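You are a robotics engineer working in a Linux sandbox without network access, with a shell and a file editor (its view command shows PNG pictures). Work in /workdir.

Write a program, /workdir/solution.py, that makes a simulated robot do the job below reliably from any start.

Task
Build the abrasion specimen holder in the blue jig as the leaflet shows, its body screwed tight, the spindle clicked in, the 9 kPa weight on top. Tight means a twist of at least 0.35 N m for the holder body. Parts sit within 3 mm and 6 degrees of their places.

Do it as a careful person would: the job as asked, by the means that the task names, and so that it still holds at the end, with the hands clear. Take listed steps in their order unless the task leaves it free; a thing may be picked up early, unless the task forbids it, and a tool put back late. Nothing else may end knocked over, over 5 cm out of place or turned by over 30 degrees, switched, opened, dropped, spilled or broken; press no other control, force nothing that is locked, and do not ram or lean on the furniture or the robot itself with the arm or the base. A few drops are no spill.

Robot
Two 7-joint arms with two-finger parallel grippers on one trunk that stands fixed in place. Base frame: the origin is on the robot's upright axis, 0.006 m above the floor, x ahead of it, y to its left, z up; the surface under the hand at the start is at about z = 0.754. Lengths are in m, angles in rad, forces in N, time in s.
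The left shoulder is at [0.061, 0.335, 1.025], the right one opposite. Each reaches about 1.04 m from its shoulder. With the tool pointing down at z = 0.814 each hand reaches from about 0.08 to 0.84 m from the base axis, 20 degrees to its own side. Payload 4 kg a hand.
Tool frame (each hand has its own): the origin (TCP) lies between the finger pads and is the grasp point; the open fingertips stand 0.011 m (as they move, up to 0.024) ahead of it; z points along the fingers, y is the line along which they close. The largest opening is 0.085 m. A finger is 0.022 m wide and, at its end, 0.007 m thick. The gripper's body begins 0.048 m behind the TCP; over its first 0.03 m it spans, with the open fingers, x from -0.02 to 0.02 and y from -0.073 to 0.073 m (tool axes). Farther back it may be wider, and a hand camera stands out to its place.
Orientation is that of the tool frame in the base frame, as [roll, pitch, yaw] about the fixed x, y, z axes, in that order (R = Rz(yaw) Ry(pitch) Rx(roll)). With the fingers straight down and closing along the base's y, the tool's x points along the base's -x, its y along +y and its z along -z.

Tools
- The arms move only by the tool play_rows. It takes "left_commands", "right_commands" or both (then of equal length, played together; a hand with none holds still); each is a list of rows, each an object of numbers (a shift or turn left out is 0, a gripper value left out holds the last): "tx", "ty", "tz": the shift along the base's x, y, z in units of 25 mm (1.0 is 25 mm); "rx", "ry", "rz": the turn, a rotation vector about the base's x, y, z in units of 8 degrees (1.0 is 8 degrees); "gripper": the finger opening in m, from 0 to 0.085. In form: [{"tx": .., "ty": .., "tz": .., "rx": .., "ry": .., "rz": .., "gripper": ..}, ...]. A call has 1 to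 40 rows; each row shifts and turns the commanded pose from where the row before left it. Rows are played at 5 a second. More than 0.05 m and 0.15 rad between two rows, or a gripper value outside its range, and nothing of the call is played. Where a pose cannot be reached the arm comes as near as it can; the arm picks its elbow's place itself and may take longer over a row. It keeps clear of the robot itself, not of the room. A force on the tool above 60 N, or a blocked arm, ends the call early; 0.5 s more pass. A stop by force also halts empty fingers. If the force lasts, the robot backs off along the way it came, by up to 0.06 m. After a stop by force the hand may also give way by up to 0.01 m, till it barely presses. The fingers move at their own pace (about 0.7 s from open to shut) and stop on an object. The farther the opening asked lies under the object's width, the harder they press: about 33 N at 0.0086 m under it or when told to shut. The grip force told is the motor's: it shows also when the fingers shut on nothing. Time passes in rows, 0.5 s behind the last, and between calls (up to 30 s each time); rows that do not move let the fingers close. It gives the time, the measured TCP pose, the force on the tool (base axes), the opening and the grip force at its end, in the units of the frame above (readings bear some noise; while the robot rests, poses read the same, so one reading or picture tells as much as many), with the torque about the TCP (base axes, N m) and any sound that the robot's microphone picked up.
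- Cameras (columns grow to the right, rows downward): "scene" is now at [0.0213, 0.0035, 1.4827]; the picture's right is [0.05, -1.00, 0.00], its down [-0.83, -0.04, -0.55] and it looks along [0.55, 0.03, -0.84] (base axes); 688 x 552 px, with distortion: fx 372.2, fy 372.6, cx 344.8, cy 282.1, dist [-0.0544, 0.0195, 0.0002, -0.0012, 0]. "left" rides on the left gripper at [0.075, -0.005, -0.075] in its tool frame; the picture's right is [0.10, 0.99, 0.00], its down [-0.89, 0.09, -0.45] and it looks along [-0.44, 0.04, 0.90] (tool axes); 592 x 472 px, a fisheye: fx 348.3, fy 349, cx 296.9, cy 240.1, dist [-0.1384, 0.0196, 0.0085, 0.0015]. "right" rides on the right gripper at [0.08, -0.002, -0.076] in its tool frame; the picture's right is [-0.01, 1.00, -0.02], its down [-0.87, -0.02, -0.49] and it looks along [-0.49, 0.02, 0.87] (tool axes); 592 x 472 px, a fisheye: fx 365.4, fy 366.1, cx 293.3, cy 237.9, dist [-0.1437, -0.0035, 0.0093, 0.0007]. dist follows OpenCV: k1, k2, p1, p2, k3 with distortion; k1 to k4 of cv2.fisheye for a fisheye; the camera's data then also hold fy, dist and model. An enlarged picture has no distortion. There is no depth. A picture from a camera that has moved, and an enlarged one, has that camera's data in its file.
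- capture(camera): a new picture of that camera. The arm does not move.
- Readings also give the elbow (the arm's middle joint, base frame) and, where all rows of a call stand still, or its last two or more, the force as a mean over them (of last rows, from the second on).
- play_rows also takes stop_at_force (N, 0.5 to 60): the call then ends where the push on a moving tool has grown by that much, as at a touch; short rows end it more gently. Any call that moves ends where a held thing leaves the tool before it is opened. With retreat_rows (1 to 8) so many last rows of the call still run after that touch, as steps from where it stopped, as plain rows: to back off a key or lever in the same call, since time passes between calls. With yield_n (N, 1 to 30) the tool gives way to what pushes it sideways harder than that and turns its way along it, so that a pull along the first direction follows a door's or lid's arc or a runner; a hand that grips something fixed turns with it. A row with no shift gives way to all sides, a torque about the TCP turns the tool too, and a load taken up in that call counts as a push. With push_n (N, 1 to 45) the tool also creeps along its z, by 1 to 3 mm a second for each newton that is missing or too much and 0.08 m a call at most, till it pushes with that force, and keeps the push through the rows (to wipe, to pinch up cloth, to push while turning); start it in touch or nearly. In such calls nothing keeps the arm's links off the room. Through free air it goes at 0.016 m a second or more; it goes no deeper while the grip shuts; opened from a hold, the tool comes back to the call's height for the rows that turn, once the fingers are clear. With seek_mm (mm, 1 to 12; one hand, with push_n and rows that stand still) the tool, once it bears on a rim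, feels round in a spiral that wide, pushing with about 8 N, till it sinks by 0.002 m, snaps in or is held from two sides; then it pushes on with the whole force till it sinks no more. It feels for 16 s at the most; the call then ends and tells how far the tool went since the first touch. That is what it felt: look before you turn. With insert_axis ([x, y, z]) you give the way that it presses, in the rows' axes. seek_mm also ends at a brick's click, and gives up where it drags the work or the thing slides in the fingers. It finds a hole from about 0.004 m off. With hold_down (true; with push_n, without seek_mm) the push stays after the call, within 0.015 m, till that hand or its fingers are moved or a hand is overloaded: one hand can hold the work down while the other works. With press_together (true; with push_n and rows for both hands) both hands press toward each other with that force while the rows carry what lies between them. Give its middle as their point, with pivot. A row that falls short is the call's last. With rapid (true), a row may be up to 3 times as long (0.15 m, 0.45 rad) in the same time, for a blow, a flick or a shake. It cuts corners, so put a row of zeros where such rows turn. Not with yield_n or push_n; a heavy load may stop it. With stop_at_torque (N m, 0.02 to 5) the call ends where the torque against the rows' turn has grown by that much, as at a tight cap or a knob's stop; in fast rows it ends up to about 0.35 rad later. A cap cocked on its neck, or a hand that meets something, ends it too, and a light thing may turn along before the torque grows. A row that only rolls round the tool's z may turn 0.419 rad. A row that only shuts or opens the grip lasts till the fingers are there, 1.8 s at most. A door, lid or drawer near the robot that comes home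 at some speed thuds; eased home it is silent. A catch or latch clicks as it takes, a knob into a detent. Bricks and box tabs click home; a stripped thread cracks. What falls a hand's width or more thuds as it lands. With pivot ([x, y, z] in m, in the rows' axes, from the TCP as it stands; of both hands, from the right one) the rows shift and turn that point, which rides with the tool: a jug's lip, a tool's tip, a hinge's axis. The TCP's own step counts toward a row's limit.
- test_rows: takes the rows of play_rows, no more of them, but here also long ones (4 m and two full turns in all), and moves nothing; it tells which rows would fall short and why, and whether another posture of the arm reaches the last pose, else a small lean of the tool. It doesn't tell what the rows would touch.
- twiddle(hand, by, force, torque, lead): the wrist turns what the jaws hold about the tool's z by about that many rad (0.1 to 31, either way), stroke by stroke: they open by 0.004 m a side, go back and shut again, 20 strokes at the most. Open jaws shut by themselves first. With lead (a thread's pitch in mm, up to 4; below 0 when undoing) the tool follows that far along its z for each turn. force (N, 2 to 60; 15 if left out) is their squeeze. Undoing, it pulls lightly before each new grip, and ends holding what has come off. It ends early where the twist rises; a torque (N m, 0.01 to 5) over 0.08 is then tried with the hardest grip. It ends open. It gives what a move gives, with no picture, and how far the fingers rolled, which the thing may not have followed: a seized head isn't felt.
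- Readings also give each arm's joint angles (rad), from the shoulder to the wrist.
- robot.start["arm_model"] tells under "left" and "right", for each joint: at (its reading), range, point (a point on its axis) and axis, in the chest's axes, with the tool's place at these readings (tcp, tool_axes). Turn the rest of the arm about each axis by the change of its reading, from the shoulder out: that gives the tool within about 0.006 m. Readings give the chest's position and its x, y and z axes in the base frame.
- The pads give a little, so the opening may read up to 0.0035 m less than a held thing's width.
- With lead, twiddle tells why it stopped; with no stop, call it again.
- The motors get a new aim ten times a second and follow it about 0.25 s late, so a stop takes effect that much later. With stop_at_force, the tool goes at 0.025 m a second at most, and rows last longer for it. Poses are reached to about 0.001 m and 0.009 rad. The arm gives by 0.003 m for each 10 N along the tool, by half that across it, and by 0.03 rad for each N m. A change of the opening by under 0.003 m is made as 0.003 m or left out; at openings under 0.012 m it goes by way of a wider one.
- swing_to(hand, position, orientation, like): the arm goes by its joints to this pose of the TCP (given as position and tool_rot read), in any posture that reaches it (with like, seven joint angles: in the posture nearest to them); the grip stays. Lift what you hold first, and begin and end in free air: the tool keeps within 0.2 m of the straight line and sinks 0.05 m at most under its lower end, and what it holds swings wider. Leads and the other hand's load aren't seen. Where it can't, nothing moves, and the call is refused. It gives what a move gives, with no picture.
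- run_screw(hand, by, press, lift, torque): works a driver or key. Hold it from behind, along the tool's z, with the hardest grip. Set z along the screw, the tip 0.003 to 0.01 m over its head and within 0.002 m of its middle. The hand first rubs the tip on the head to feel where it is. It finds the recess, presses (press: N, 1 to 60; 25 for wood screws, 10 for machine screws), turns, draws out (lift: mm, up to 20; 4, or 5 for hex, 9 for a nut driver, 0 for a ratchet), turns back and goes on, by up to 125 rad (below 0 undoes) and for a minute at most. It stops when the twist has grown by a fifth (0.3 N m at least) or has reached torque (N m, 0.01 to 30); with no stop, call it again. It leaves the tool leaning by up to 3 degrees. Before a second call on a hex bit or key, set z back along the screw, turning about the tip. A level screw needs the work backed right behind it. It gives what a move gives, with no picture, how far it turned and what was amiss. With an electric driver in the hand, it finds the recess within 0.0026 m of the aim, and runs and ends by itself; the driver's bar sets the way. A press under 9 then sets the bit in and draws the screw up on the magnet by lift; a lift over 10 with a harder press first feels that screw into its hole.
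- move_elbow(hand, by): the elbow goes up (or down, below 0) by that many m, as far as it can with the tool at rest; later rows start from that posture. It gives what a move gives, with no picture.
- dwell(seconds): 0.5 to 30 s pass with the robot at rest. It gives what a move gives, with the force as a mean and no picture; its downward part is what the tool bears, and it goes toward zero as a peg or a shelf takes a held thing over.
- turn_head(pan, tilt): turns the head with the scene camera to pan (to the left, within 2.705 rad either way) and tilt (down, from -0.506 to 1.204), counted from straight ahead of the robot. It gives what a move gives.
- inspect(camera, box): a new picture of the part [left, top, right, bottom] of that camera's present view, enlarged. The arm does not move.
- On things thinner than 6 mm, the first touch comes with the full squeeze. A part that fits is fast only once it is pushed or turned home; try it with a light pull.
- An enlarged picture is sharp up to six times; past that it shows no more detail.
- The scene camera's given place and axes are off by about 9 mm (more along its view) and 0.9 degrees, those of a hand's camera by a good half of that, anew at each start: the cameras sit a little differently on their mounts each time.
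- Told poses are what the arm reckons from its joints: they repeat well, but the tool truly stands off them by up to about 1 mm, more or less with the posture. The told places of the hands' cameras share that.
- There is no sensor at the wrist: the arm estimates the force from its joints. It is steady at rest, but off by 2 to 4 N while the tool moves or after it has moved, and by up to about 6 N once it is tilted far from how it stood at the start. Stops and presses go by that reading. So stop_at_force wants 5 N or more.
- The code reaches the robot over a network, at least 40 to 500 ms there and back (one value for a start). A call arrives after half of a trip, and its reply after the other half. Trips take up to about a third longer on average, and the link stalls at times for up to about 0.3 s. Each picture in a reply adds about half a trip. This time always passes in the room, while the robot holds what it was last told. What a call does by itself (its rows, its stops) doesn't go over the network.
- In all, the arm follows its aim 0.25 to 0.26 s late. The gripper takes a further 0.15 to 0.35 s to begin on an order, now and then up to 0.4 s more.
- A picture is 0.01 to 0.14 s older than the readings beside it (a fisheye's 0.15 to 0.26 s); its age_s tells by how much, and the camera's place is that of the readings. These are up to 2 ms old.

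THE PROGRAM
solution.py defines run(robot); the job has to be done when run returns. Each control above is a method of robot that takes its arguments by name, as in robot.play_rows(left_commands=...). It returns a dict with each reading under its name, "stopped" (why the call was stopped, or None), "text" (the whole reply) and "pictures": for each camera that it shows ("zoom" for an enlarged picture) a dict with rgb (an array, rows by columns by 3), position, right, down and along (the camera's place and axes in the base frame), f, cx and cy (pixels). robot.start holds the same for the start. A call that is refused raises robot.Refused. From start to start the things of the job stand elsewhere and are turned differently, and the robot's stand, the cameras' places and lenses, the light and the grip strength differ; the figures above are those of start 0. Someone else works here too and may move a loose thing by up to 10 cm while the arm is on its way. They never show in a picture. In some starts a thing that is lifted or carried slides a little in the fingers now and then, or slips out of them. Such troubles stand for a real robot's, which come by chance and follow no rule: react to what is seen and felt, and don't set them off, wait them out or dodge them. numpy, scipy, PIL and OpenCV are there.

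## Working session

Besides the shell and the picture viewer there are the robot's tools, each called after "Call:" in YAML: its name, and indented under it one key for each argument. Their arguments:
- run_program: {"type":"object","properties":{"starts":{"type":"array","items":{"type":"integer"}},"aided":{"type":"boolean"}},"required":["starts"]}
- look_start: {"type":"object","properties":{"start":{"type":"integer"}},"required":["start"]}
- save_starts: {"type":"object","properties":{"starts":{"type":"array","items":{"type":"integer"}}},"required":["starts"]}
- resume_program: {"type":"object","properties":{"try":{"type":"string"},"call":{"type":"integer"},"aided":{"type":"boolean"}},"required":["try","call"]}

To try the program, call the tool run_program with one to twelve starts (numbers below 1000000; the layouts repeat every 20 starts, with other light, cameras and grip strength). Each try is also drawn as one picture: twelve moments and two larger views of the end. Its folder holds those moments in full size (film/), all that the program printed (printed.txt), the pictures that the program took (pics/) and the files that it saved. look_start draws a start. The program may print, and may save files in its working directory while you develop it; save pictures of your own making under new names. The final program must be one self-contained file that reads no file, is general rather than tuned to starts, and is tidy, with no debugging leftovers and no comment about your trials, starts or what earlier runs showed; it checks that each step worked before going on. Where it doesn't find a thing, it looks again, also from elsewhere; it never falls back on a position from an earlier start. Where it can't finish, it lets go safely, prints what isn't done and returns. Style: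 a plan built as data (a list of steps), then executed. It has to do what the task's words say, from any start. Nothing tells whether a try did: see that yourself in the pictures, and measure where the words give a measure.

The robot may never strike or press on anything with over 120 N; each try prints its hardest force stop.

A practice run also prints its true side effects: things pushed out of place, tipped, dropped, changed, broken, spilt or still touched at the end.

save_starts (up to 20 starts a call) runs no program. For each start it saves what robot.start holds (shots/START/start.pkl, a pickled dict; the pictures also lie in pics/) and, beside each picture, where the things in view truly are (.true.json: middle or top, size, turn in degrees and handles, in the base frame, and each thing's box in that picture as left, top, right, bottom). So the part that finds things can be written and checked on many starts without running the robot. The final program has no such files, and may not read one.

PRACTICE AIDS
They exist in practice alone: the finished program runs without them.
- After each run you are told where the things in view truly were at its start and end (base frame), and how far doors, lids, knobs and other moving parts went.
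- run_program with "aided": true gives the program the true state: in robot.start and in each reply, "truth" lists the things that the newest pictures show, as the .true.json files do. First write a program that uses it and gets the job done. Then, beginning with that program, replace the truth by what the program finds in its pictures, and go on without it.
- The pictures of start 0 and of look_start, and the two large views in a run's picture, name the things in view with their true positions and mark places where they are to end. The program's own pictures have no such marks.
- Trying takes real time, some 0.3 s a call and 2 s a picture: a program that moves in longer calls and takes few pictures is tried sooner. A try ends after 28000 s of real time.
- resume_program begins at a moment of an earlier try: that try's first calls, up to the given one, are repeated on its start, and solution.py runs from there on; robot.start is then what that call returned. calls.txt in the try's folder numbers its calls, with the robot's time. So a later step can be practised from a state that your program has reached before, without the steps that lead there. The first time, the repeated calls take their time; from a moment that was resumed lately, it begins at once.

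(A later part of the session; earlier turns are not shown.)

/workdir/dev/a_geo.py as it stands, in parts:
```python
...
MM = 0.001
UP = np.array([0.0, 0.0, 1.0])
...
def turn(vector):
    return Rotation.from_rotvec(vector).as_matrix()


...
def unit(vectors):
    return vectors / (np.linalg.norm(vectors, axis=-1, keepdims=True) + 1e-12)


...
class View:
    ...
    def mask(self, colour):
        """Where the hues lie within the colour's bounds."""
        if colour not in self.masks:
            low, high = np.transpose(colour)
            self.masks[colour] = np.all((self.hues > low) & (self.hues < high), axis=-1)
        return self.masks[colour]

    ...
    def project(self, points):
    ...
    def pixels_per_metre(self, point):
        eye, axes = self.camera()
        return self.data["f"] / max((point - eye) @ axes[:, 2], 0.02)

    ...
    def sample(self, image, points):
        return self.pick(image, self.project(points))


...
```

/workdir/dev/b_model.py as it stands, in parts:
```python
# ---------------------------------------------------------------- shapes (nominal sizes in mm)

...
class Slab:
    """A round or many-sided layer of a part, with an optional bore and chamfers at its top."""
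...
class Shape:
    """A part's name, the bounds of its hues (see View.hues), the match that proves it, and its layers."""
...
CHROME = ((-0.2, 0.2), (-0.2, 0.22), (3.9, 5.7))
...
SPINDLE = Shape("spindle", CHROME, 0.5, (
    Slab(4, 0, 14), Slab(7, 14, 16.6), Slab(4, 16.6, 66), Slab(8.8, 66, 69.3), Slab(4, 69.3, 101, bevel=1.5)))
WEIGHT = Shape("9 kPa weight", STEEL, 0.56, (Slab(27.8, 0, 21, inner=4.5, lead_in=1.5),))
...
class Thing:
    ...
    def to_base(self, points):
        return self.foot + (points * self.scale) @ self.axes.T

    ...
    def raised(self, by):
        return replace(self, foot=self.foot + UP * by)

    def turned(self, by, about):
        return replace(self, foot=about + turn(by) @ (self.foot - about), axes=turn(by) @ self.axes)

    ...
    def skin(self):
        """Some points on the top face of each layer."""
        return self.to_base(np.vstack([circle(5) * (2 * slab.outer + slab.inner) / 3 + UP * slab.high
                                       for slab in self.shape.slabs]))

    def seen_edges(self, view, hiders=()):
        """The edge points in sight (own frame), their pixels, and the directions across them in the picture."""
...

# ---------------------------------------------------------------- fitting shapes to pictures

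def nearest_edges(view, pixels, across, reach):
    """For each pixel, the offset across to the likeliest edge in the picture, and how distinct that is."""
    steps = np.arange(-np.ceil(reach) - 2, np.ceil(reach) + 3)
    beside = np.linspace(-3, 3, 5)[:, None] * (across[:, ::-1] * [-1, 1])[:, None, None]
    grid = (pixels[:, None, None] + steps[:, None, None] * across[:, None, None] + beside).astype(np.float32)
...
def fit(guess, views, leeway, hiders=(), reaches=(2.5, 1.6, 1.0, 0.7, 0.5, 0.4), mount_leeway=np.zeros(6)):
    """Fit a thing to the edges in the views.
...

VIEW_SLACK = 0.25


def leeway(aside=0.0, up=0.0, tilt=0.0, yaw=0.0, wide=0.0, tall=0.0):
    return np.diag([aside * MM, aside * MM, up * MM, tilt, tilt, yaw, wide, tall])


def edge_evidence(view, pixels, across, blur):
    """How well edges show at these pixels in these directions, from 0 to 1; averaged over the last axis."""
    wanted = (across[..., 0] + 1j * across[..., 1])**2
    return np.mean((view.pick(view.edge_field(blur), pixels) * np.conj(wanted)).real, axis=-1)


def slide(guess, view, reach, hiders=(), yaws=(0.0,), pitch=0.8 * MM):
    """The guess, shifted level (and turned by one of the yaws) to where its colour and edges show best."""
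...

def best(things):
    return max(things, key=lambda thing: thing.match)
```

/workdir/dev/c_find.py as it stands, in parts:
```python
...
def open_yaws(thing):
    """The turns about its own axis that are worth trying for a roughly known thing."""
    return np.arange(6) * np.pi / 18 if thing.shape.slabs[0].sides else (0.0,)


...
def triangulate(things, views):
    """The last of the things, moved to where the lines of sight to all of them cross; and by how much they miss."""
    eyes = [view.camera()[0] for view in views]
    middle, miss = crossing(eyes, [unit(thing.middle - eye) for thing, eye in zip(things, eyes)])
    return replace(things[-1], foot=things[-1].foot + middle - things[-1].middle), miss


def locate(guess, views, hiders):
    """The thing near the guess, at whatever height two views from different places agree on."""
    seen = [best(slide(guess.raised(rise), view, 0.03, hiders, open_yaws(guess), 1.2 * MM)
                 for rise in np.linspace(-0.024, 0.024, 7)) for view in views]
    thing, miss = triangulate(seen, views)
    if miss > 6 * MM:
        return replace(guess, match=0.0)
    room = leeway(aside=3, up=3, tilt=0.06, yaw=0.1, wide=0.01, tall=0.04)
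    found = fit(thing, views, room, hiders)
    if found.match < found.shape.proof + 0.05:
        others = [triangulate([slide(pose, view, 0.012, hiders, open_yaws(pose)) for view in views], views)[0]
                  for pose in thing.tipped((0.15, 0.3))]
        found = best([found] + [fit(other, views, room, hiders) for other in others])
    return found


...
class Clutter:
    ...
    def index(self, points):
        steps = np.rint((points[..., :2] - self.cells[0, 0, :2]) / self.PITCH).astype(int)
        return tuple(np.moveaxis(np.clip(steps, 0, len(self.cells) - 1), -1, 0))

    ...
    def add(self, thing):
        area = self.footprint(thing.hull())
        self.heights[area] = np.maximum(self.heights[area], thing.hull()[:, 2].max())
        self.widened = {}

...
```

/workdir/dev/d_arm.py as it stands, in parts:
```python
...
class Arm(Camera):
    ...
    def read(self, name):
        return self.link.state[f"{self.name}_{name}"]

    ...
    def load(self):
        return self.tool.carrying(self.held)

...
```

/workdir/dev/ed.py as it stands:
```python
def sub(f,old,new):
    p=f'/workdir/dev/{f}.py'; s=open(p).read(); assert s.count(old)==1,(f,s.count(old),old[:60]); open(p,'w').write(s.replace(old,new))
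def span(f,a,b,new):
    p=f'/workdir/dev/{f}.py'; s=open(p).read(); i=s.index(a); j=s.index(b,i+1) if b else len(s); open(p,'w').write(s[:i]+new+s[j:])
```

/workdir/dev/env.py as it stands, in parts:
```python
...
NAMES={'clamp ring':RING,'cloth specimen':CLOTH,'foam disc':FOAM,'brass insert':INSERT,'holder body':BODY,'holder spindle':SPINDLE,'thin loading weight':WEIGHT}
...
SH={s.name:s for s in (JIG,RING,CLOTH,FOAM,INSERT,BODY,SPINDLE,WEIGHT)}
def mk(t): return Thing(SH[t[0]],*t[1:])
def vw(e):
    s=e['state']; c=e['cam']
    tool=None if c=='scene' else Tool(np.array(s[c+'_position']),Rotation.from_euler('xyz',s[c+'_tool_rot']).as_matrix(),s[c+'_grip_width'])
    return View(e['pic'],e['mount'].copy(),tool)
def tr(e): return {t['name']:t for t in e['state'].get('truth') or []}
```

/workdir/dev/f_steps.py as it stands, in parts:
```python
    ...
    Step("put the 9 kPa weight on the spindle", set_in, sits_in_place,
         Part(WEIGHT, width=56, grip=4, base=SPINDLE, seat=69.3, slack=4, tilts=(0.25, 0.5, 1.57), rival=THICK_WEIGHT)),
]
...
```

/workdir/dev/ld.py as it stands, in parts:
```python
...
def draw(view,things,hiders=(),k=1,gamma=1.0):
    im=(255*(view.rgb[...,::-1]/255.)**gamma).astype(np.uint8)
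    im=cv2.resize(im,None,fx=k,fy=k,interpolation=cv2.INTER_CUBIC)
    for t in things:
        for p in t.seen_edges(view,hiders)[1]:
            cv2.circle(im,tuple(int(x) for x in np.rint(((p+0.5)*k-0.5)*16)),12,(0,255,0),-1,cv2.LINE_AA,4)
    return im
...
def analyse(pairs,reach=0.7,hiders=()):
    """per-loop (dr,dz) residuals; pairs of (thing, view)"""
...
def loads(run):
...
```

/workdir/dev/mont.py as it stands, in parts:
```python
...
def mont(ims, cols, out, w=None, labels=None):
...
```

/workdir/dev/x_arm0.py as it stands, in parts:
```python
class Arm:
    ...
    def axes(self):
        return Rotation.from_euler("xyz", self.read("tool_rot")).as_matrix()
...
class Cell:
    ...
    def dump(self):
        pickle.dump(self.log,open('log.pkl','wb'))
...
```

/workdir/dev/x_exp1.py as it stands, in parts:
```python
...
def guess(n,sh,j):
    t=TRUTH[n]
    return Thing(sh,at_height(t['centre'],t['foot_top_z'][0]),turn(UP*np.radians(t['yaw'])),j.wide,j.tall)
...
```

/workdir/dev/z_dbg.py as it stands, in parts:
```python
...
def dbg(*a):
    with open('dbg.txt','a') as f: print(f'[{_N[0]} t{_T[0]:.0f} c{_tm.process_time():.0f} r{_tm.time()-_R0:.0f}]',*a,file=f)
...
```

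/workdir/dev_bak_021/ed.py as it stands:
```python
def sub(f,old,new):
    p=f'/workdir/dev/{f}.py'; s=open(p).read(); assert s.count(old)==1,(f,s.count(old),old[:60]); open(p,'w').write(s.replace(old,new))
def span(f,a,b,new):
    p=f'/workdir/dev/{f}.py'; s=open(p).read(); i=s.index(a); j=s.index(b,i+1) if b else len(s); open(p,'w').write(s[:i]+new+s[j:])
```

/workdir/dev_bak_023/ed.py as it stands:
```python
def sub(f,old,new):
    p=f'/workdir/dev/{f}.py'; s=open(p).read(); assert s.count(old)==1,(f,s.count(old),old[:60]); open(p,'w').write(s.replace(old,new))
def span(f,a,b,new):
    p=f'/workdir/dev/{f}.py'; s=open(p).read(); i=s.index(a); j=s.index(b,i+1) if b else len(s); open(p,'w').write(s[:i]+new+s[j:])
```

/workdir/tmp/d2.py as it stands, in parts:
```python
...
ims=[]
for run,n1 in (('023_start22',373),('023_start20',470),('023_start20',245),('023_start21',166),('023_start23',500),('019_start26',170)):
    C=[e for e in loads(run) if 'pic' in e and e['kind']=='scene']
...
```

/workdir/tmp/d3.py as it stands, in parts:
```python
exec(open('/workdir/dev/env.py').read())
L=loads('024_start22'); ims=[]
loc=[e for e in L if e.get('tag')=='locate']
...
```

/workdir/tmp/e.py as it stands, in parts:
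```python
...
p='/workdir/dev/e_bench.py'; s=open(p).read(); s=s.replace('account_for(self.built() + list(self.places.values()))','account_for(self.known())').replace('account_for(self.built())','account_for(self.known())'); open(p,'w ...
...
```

View /workdir/tmp/a.png

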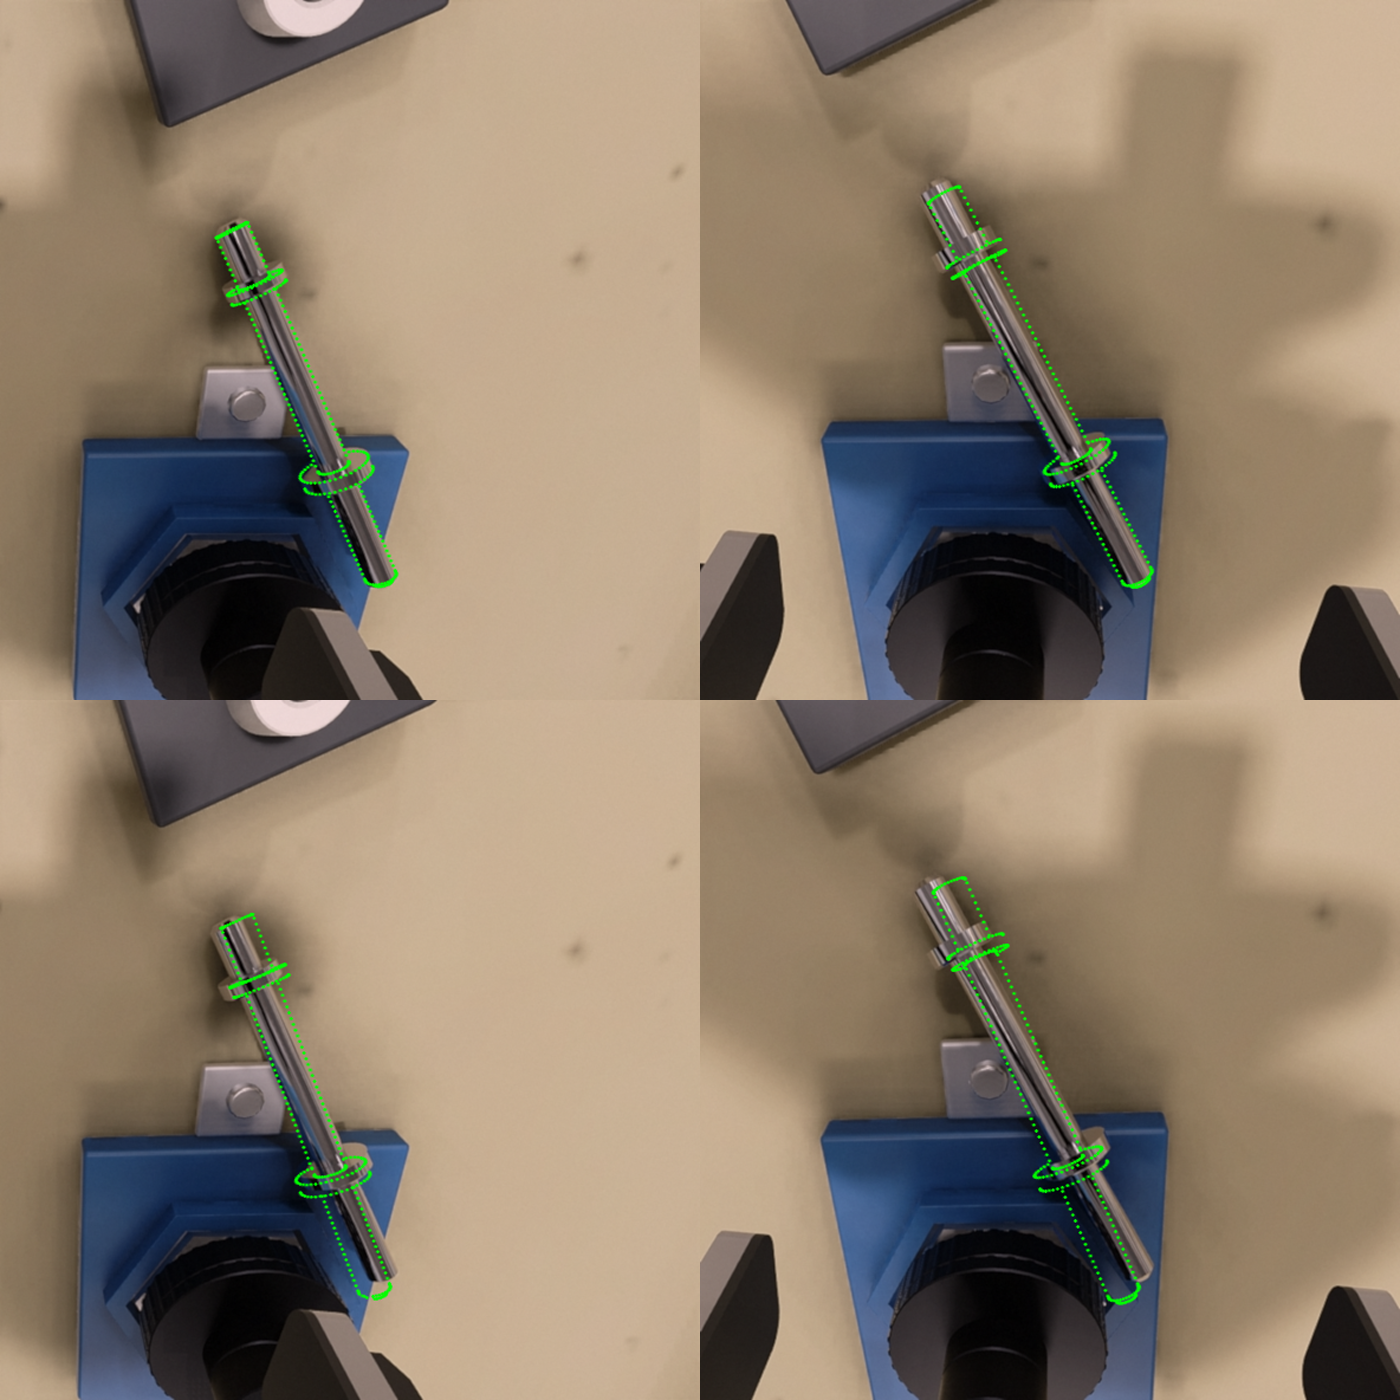

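```bash
cd /workdir && cat > tmp/e1.py <<'E'
exec(open('/workdir/dev/ed.py').read())
sub('b_model','''def best(things):''','''def hunt(guess, views, leeway, hiders=(), count=1500):
    """The guess, shifted and turned to where its edges show best, by ever closer trials round the best so far."""
    dice = np.random.default_rng(0)
    edges = [guess.seen_edges(view, hiders) for view in views]
    if min(len(own) for own, _, _ in edges) < 10:
        return replace(guess, match=0.0)
    leaders = np.zeros((30, 6))
    for spread, blur in ((1.0, 1.2), (0.5, 1.2), (0.3, 0.8), (0.15, 0.5), (0.07, 0.5)):
        trials = dice.choice(leaders, count) + spread * dice.normal(size=(count, 6)) @ leeway[:6, :6]
        scores = np.zeros(count)
        for view, (own, _, across) in zip(views, edges):
            some = np.linspace(0, len(own) - 1, 90).astype(int)
            points = np.einsum("nij,kj->nki", turn(trials[:, 3:]), guess.to_base(own[some]) - guess.middle)
            scores += edge_evidence(view, view.project(guess.middle + trials[:, None, :3] + points), across[some],
                                    max(1, round(blur * MM * view.pixels_per_metre(guess.middle)))) / len(views)
        leaders = trials[np.argsort(-scores)[:30]]
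    thing = guess.turned(leaders[0, 3:], guess.middle)
    return replace(thing, foot=thing.foot + leaders[0, :3], match=float(scores.max()))


def best(things):''')
E
python tmp/e1.py; cat > tmp/d4.py <<'E'
exec(open('/workdir/dev/env.py').read())
np.set_printoptions(precision=1,suppress=True)
for run in ('024_start22','023_start22','023_start23','023_start20','023_start21'):
    L=loads(run); seen=set()
    for e in [e for e in L if e.get('tag')=='locate']:
        g=mk(e['guess']); old=mk(e['thing'])
        P=[p for p in L if 'pic' in p and p['n']<=e['n']][-2:]; V=[vw(p) for p in P]
        T=[t for n,t in tr(P[-1]).items() if NAMES.get(n) is g.shape]
        if e['n'] in seen or not T or T[0]['tilt']<5: continue
        seen.add(e['n']); T=T[0]
        S=[x for x in L if x.get('tag')=='state' and x['n']<=e['n']][-1]['bench']; jig=mk(S['jig'])
        built=[replace(jig,shape=SH[n],foot=jig.foot+S['offsets'][P[0]['cam']]+UP*h) for n,h in S['stack'].items()]
        s=f"{run[1:]} {e['n']} {g.shape.name[:6]} T{T['tilt']} g{np.degrees(g.tilt):.0f} {np.linalg.norm(g.middle-T['centre'])*1000:.0f} old {old.match:.2f}"
        for gg in [g]+([g.turned(np.pi*g.axes[:,0],g.middle)] if g.fallen else []):
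            t0=time.time()
            h=hunt(gg,V,leeway(aside=6,up=6,tilt=0.15,yaw=0.15),built,3000)
            h=hunt(h,V,leeway(aside=3,up=3,tilt=0.07,yaw=0.07),built)
            f=fit(h,V,leeway(aside=3, up=3, tilt=0.06, yaw=0.1, wide=0.01, tall=0.04),built,reaches=(1.6,1.0,0.7,0.5,0.4))
            s+=f" | h{h.match:.2f} m{f.match:.2f} tilt {np.degrees(f.tilt):.0f} {(f.middle-T['centre'])*1000} {time.time()-t0:.1f}s"
        print(s)
E
python tmp/d4.py
```

```text
24_start22 139 spindl T77 g72 3 old 0.47 | h0.54 m0.52 tilt 77 [-0.5 -0.5  0.1] 1.2s | h0.27 m0.31 tilt 118 [-6.7 15.4 -8.1] 0.9s
24_start22 161 spindl T77 g71 4 old 0.00 | h0.48 m0.51 tilt 77 [ 0.1 -1.4 -1.7] 1.2s | h0.31 m0.39 tilt 111 [-5.  17.9 -3.1] 0.7s
24_start22 183 spindl T77 g71 3 old 0.00 | h0.47 m0.51 tilt 76 [-0.2 -1.2 -0.9] 0.9s | h0.30 m0.26 tilt 87 [ -6.2  14.4 -16.5] 0.8s
23_start22 700 spindl T77 g86 11 old 0.48 | h0.41 m0.52 tilt 72 [-3.6 -3.5 -6.1] 1.0s | h0.31 m0.42 tilt 115 [-6.  -4.2 -7.5] 0.8s
23_start22 725 spindl T77 g85 10 old 0.50 | h0.41 m0.42 tilt 82 [ 0.1 -2.  -5. ] 1.0s | h0.30 m0.33 tilt 108 [-6.9 16.8 -5. ] 0.8s
23_start22 750 spindl T77 g84 9 old 0.68 | h0.57 m0.68 tilt 77 [-0.5 -0.7 -1.4] 1.0s | h0.31 m0.37 tilt 127 [  1.9  -7.  -21.1] 0.9s
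23_start23 290 brass  T17 g17 2 old 0.76 | h0.83 m0.78 tilt 17 [ 0.7 -0.3  0.9] 1.1s
23_start23 371 holder T12 g0 3 old 0.74 | h0.82 m0.74 tilt 12 [ 0.3 -0.4  0.1] 0.9s
23_start23 531 spindl T88 g88 2 old 0.56 | h0.41 m0.40 tilt 96 [ 0.7 -3.  -2.2] 1.0s | h0.26 m0.23 tilt 85 [ 13.1 -13.3  -5.9] 0.9s
23_start23 566 spindl T88 g88 4 old 0.55 | h0.59 m0.63 tilt 89 [0.5 0.2 1. ] 1.1s | h0.40 m0.46 tilt 96 [-4.9 14.8 -0.6] 0.9s
23_start20 286 foam d T20 g17 3 old 0.93 | h0.93 m0.93 tilt 20 [ 0.5 -1.   0. ] 1.0s
23_start20 323 foam d T15 g16 2 old 0.89 | h0.91 m0.89 tilt 16 [ 0.8 -1.2  0.1] 1.0s
23_start20 685 holder T122 g26 649 old 0.17 | h0.21 m0.15 tilt 43 [409.5 493.6  20.6] 1.1s
23_start20 758 holder T122 g26 658 old 0.00 | h0.10 m0.14 tilt 42 [409.  517.8  31.5] 0.9s
23_start20 837 holder T122 g26 649 old 0.00 | h0.13 m0.16 tilt 23 [399.5 485.1  31.7] 1.0s
23_start20 907 holder T122 g31 639 old 0.00 | h0.14 m0.13 tilt 36 [404.2 505.   35.7] 0.9s
23_start21 200 cloth  T20 g18 1 old 0.80 | h0.94 m0.80 tilt 20 [-0.5  0.8 -1.5] 0.9s
```

```bash
cd /workdir && cat > tmp/d5.py <<'E'
exec(open('/workdir/dev/env.py').read())
ims=[]; pairs=[]
for run,n in (('024_start22',139),('023_start23',566),('023_start22',750)):
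    L=loads(run); e=[e for e in L if e.get('tag')=='locate' and e['n']==n][0]
    P=[p for p in L if 'pic' in p and p['n']<=e['n']][-2:]; V=[vw(p) for p in P]
    h=hunt(mk(e['guess']),V,leeway(aside=6,up=6,tilt=0.15,yaw=0.15),(),3000); h=hunt(h,V,leeway(aside=3,up=3,tilt=0.07,yaw=0.07))
    f=fit(h,V,leeway(aside=3, up=3, tilt=0.06, yaw=0.1, wide=0.01, tall=0.04),reaches=(1.6,1.0,0.7,0.5,0.4))
    print(f.match,f.wide,f.tall,h.wide,h.tall,tr(P[0])['holder spindle']['size'])
    for v in V:
        pairs.append((f,v))
        a,b=v.project(np.array([f.foot,f.top])); k=3
        for im in (draw(v,[f],k=k,gamma=0.7),):
            d=(b-a)*k; s=1300/np.linalg.norm(d); u=unit(d); R=s*np.array([u,[-u[1],u[0]]])
            ims.append(cv2.warpAffine(im,np.c_[R,np.array([100,130])-R@(a*k+1)],(1500,260)))
cv2.imwrite('/workdir/tmp/a.png',np.vstack(ims[:5]))
analyse(pairs,1.0)
E
python tmp/d5.py
```

```text
0.51757872666281 0.9954277357434819 1.0579371737590486 0.9945312558112906 1.0621742548224002 [0.018, 0.018, 0.108]
0.6339444601080305 1.0416295007656442 0.973402036871599 1.0389403806481539 0.9693304306759528 [0.019, 0.019, 0.098]
0.6792920340736838 0.9882582048505332 1.0564624515561987 0.9945312558112906 1.061193869930171 [0.018, 0.018, 0.108]
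   loop (4, 0) -> r 3.80 z 0.27 n 107 q 0.30
   loop (4, 14.0) -> r 3.82 z 13.94 n 18 q 0.64
   loop (7, 14) -> r 6.97 z 13.76 n 134 q 0.27
   loop (7, 16.6) -> r 7.19 z 16.67 n 173 q 0.43
   loop (4, 66.0) -> r 3.83 z 66.43 n 36 q 0.38
   loop (8.8, 66) -> r 8.89 z 65.73 n 155 q 0.28
   loop (8.8, 69.3) -> r 8.81 z 69.11 n 181 q 0.47
   loop (2.5, 101) -> r 2.53 z 101.02 n 142 q 0.69
   loop (4, 99.5) -> r 3.98 z 99.53 n 164 q 0.68
   loop (4, 16.6) -> r 3.91 z 16.58 n 91 q 0.41
   loop (4, 69.3) -> r 3.95 z 69.09 n 73 q 0.46
```

View /workdir/tmp/a.png

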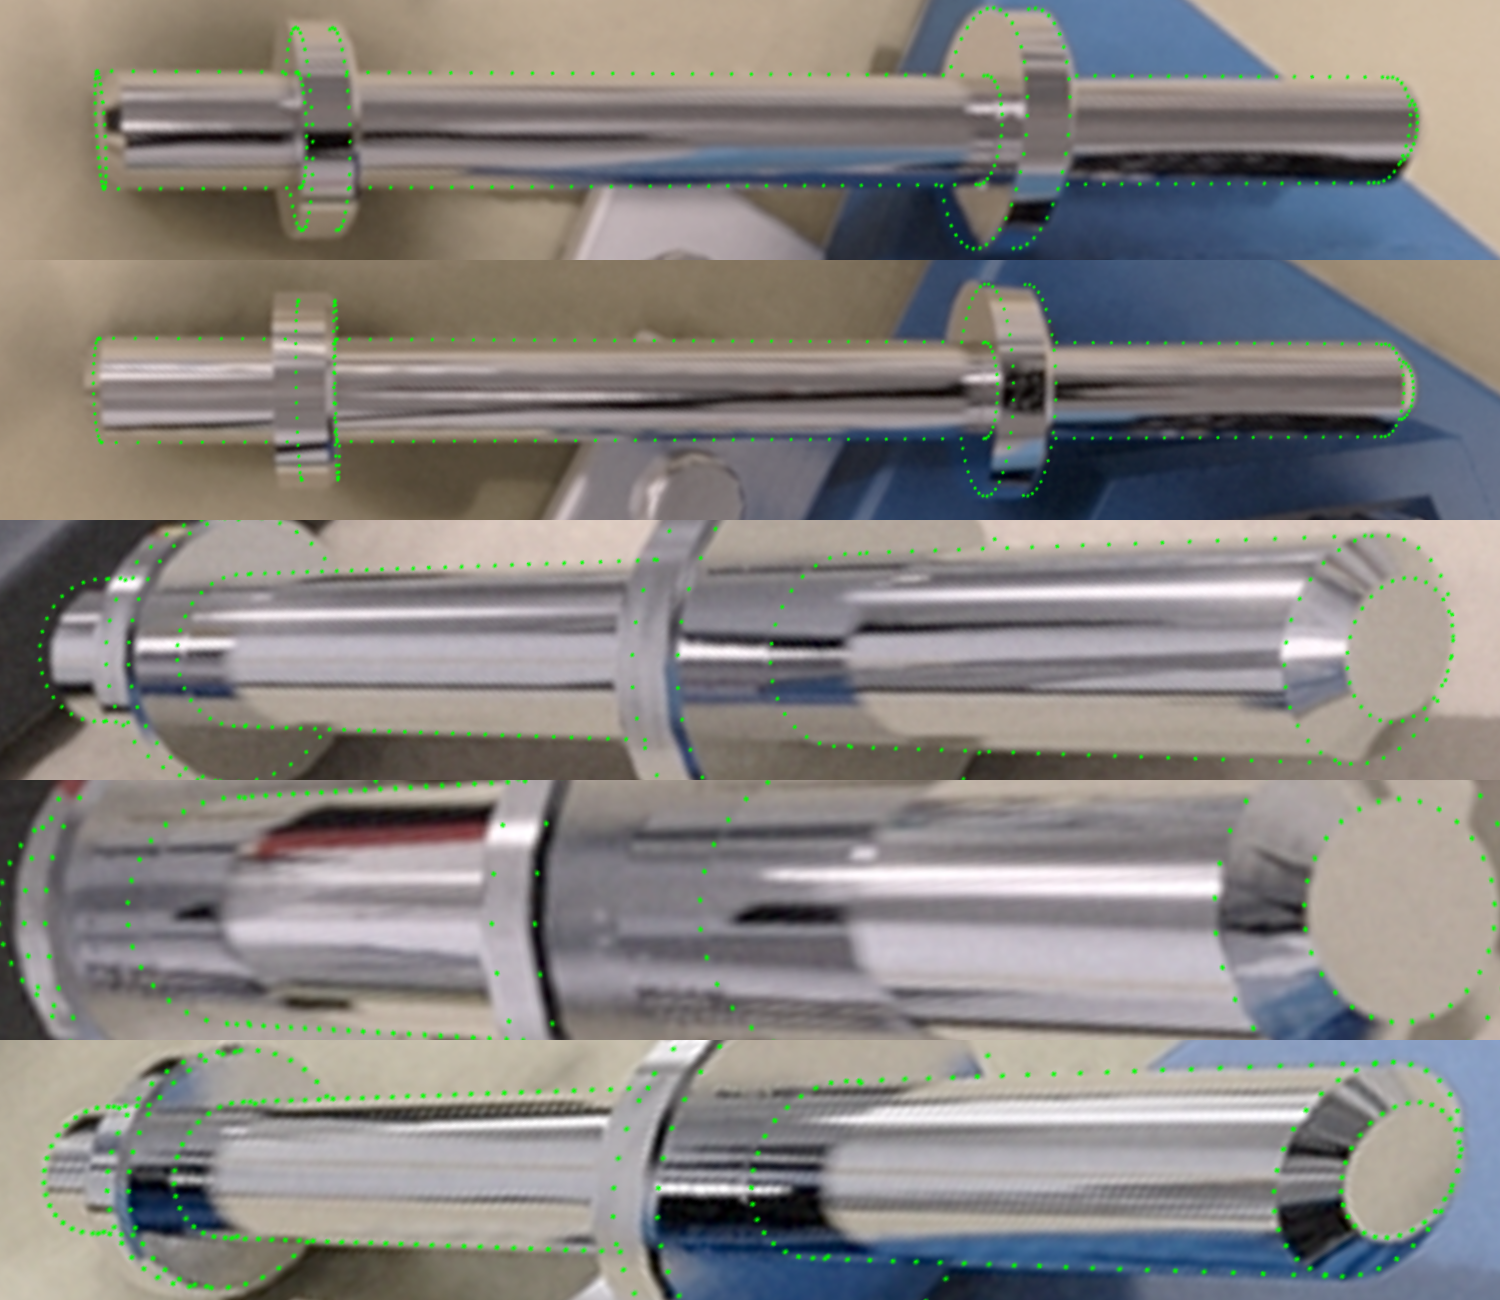

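```bash
cd /workdir && cat > tmp/d6.py <<'E'
exec(open('/workdir/dev/env.py').read())
np.set_printoptions(precision=2,suppress=True)
sets=[]
room=leeway(aside=3, up=3, tilt=0.06, yaw=0.1, wide=0.003, tall=0.006); R=(1.0,0.7,0.5,0.4)
for run,n in (('024_start22',139),('024_start22',183),('023_start23',566),('023_start22',750),('023_start22',0),('023_start23',0),('023_start21',0),('019_start36',0),('019_start38',0)):
    L=loads(run); e=[e for e in L if e.get('tag')=='locate' and (e['n']==n or not n and e['guess'][0]=='spindle')][0]
    P=[p for p in L if 'pic' in p and p['n']<=e['n']][-2:]; V=[vw(p) for p in P]
    h=mk(e['thing'])
    if run[:3]=='024': h=hunt(mk(e['guess']),V,leeway(aside=6,up=6,tilt=0.15,yaw=0.15),(),3000); h=hunt(h,V,leeway(aside=3,up=3,tilt=0.07,yaw=0.07))
    h=replace(h,tall=e['guess'][4],wide=e['guess'][3]); print(h.tall,tr(P[0])['holder spindle']['size'][2]/h.tall*1000)
    sets.append((fit(h,V,room,reaches=R),V))
def shape(p):
    z0,z1,z2,r1,z3,z4,r2,b,top,bt=p
    return Shape('spindle',CHROME,0.5,(Slab(4,z0,z1),Slab(r1,z1,z2,bevel=b),Slab(4,z2,z3),Slab(r2,z3,z4,bevel=b),Slab(4,z4,top,bevel=bt)))
def score(p):
    s=shape(p); return np.array([fit(replace(t,shape=s),V,room,reaches=R).match for t,V in sets])
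print(score([0,14,16.6,7,66,69.3,8.8,0,101,1.5]))
p=np.array([1.2,12.6,16.5,7.5,65.4,69.4,9,0.5,101,1.5]); s=score(p); print(s)
for step in (0.4,0.4,0.2):
    for i in range(len(p)):
        for d in (step,-step):
            q=p.copy(); q[i]+=d; t=score(q)
            if t.mean()>s.mean(): p,s=q,t; break
    print(p,s,s.mean())
E
timeout 560 python tmp/d6.py
```

```text
1.0621742548224002 101.67823171166772
1.0618852656619426 101.70590316334838
0.9693304306759528 101.10071539966066
1.061193869930171 101.77216723566886
1.0623360965205508 101.66274153135748
0.9707356567469368 100.95436313569745
1.0242531489681324 102.51371948993331
1.1186311104741151 101.01632159336837
0.9601716070627737 101.02360795350864
[0.51 0.51 0.62 0.68 0.64 0.72 0.72 0.69 0.63]
[0.56 0.54 0.6  0.66 0.69 0.7  0.72 0.7  0.6 ]
[  0.8  12.6  16.9   7.5  65.   69.    9.    0.5 101.    1.5] [0.59 0.6  0.64 0.69 0.73 0.74 0.77 0.74 0.57] 0.6750953799804126
[  0.8  12.6  16.9   7.5  65.   69.    9.    0.5 101.    1.5] [0.59 0.6  0.64 0.69 0.73 0.74 0.77 0.74 0.57] 0.6750953799804126
[  0.8  12.8  16.9   7.5  64.8  69.    9.    0.5 101.    1.5] [0.61 0.61 0.64 0.69 0.73 0.75 0.77 0.74 0.57] 0.6788210661994989
```

```bash
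cd /workdir && cat > tmp/e1.py <<'E'
exec(open('/workdir/dev/ed.py').read())
sub('b_model',"    Slab(4, 0, 14), Slab(7, 14, 16.6), Slab(4, 16.6, 66), Slab(8.8, 66, 69.3), Slab(4, 69.3, 101, bevel=1.5)))","""    Slab(4, 0.7, 12.9), Slab(7.5, 12.9, 16.9, bevel=0.5), Slab(4, 16.9, 64.9), Slab(9, 64.9, 69, bevel=0.5),
    Slab(4, 69, 101, bevel=1.5)))""")
sub('b_model','    dice = np.random.default_rng(0)\n','')
sub('b_model','dice.choice(leaders, count) + spread * dice.normal','DICE.choice(leaders, count) + spread * DICE.normal')
sub('b_model','\n\nVIEW_SLACK = 0.25\n','')
sub('b_model','fitting shapes to pictures\n','fitting shapes to pictures\n\nVIEW_SLACK = 0.25       # mm by which a single view may be off\nDICE = np.random.default_rng(0)\n\n')
sub('f_steps','seat=69.3','seat=69')
span('c_find','def locate(','# ------------------------------------','''def locate(guess, views, hiders):
    """The thing near the guess, at whatever height and tilt two views from different places agree on."""
    seen = [best(slide(guess.raised(rise), view, 0.03, hiders, open_yaws(guess), 1.2 * MM)
                 for rise in np.linspace(-0.024, 0.024, 7)) for view in views]
    thing, miss = triangulate(seen, views)
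    room = leeway(aside=3, up=3, tilt=0.06, yaw=0.1, wide=0.01, tall=0.04)
    found = fit(thing if miss < 6 * MM else guess, views, room, hiders)
    for size in (2.0, 1.0, 2.0, 0.5) if found.match < found.shape.proof + 0.1 or found.tilt > 0.08 else ():
        starts = (guess, replace(found, wide=guess.wide, tall=guess.tall))
        found = best([found] + [fit(hunt(start, views, size * room, hiders), views, room, hiders,
                                    reaches=(1.6, 1.0, 0.7, 0.5, 0.4)) for start in starts])
    return found


''')
E
python tmp/e1.py
python - <<'E'
s=open('/workdir/tmp/d4.py').read()
i=s.index("            h=hunt(gg"); j=s.index("            s+=")
open('/workdir/tmp/d4.py','w').write(s[:i]+"            f=h=locate(gg,V,built)\n"+s[j:].replace("h{h.match:.2f} ",""))
E
python tmp/d4.py
cat > tmp/d7.py <<'E'
exec(open('/workdir/dev/env.py').read())
np.set_printoptions(precision=1,suppress=True)
out=[]
for run in ('024_start22','023_start22','023_start23'):
    L=loads(run); P=[e for e in L if 'pic' in e]
    S=[x for x in L if x.get('tag')=='state' and x['says'].startswith('stand')][0]
    nums={int(l[1:].split()[0]) for l in open(f'runs/{run}/dbg.txt') if 'confirm' in l or 'cross' in l}
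    i=0
    while i<len(P)-6:
        G=P[i:i+6]
        if G[0]['n']>S['n'] and all(e['kind']=='zoom' and e['cam']==G[0]['cam'] and e['n'] not in nums for e in G) and G[-1]['n']+1 in nums:
            T=[tr(e).get('holder spindle') for e in G]; T=[t for t in T if t]
            if T: out.append((run,G,S['bench'],T[0]))
            i+=6
        else: i+=1
print([(r[2:],G[0]['n'],G[0]['cam']) for r,G,S,T in out])
pickle.dump(out,open('tmp/tiles.pkl','wb'))
E
python tmp/d7.py
```

```text
24_start22 139 spindl T77 g72 3 old 0.47 | m0.60 tilt 77 [-0.5 -0.6  0.5] 3.7s | m0.41 tilt 104 [-0.8  0.4 -0.2] 3.3s
24_start22 161 spindl T77 g71 4 old 0.00 | m0.58 tilt 77 [ 0.1 -1.5 -1.3] 3.7s | m0.40 tilt 105 [-5.2 19.6 -1.9] 3.6s
24_start22 183 spindl T77 g71 3 old 0.00 | m0.60 tilt 77 [-0.2 -1.  -0. ] 3.9s | m0.41 tilt 109 [-6.6 18.5 -3.1] 3.6s
23_start22 700 spindl T77 g86 11 old 0.48 | m0.80 tilt 77 [-0.2  0.  -1.5] 4.1s | m0.45 tilt 109 [ 0.8 -5.9 -4.5] 3.8s
23_start22 725 spindl T77 g85 10 old 0.50 | m0.60 tilt 77 [-0.5 -0.7 -1. ] 3.8s | m0.33 tilt 120 [  9.8 -35.7  -9. ] 3.9s
23_start22 750 spindl T77 g84 9 old 0.68 | m0.70 tilt 77 [-0.6 -0.4 -1.4] 3.9s | m0.42 tilt 95 [ -0.9 -10.  -10.3] 3.8s
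23_start23 290 brass  T17 g17 2 old 0.76 | m0.78 tilt 17 [ 0.7 -0.3  0.9] 3.0s
23_start23 371 holder T12 g0 3 old 0.74 | m0.74 tilt 12 [ 0.3 -0.4  0.1] 3.1s
23_start23 531 spindl T88 g88 2 old 0.56 | m0.57 tilt 88 [ 1.5 -0.7 -0.1] 3.6s | m0.37 tilt 84 [  8.7 -13.9  -4.8] 3.6s
23_start23 566 spindl T88 g88 4 old 0.55 | m0.76 tilt 88 [0.5 0.2 0.7] 4.1s | m0.46 tilt 94 [-4.4 14.3  0.5] 3.6s
23_start20 286 foam d T20 g17 3 old 0.93 | m0.93 tilt 20 [ 0.5 -1.  -0. ] 2.5s
23_start20 323 foam d T15 g16 2 old 0.89 | m0.89 tilt 16 [ 0.8 -1.2  0.1] 2.6s
23_start20 685 holder T122 g26 649 old 0.17 | m0.18 tilt 21 [401.1 486.4 -18.2] 3.0s
23_start20 758 holder T122 g26 658 old 0.00 | m0.18 tilt 22 [424.9 482.9  22.2] 2.9s
23_start20 837 holder T122 g26 649 old 0.00 | m0.18 tilt 22 [399.  487.1  32.7] 2.9s
23_start20 907 holder T122 g31 639 old 0.00 | m0.14 tilt 32 [404.1 504.4  36.8] 3.2s
23_start21 200 cloth  T20 g18 1 old 0.80 | m0.81 tilt 20 [-0.5  0.8 -1.5] 2.3s
[('4_start22', 15, 'scene'), ('4_start22', 31, 'left'), ('4_start22', 49, 'right'), ('4_start22', 84, 'scene'), ('4_start22', 102, 'left'), ('4_start22', 120, 'right'), ('3_start22', 386, 'scene'), ('3_start22', 397, 'left'), ('3_start22', 408, 'right'), ('3_start22', 452, 'scene'), ('3_start22', 463, 'left'), ('3_start22', 474, 'right'), ('3_start22', 520, 'scene'), ('3_start22', 531, 'left'), ('3_start22', 542, 'right'), ('3_start22', 586, 'scene'), ('3_start22', 597, 'left'), ('3_start22', 608, 'right'), ('3_start22', 652, 'scene'), ('3_start22', 663, 'left'), ('3_start22', 674, 'right'), ('3_start23', 488, 'scene'), ('3_start23', 499, 'left'), ('3_start23', 510, 'right')]
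```

```bash
cd /workdir && cat > tmp/d8.py <<'E'
exec(open('/workdir/dev/env.py').read())
np.set_printoptions(precision=2,suppress=True)
TP={}
for run,n in (('023_start22',700),('023_start23',531)):
    L=loads(run); e=[e for e in L if e.get('tag')=='locate' and e['n']==n][0]
    V=[vw(p) for p in L if 'pic' in p and p['n']<=e['n']][-2:]
    TP[run[-2:]]=locate(mk(e['guess']),V,[])
pickle.dump({k:(t.shape.name,t.foot,t.axes,t.wide,t.tall,t.match) for k,t in TP.items()},open('tmp/tp.pkl','wb'))
ims=[]
for run,G,S,T in pickle.load(open('tmp/tiles.pkl','rb'))[6:15]+pickle.load(open('tmp/tiles.pkl','rb'))[-3:]:
    t=TP[run[-2:]]; V=[vw(e) for e in G]
    v=min(V,key=lambda v: abs(v.project(t.middle) / v.rgb.shape[1::-1] - 0.5).max())
    s=slide(t,v,0.01,pitch=1.5*MM); h=hunt(t,[v],leeway(aside=2,tilt=0.03,yaw=0.03))
    col=v.sample(v.mask(CHROME)|v.burnt_out,h.skin()).mean()
    print(run,G[0]['cam'],'px/mm %.2f'%(v.pixels_per_metre(t.middle)*MM),'slide %.2f hunt %.2f col %.2f'%(s.match,h.match,col))
    c=v.project(t.middle); k=400/(0.17*v.pixels_per_metre(t.middle))
    ims.append(cv2.warpAffine(np.ascontiguousarray(v.rgb[...,::-1]),np.array([[k,0,200-k*c[0]],[0,k,150-k*c[1]]]),(400,300),flags=cv2.INTER_CUBIC))
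mont(ims,3,'tmp/a.png',400)
E
python tmp/d8.py
```

```text
023_start22 scene px/mm 1.02 slide 0.24 hunt 0.40 col 0.96
023_start22 left px/mm 0.27 slide 0.21 hunt 0.27 col 1.00
023_start22 right px/mm 0.81 slide 0.24 hunt 0.45 col 1.00
023_start22 scene px/mm 0.95 slide 0.31 hunt 0.45 col 0.96
023_start22 left px/mm 0.90 slide 0.33 hunt 0.51 col 1.00
023_start22 right px/mm 0.83 slide 0.45 hunt 0.55 col 1.00
023_start22 scene px/mm 0.84 slide 0.22 hunt 0.37 col 0.92
023_start22 left px/mm 0.82 slide 0.35 hunt 0.48 col 1.00
023_start22 right px/mm 0.83 slide 0.25 hunt 0.37 col 0.80
023_start23 scene px/mm 1.33 slide 0.43 hunt 0.53 col 1.00
023_start23 left px/mm 0.76 slide 0.49 hunt 0.59 col 1.00
023_start23 right px/mm 0.84 slide 0.46 hunt 0.62 col 1.00
```

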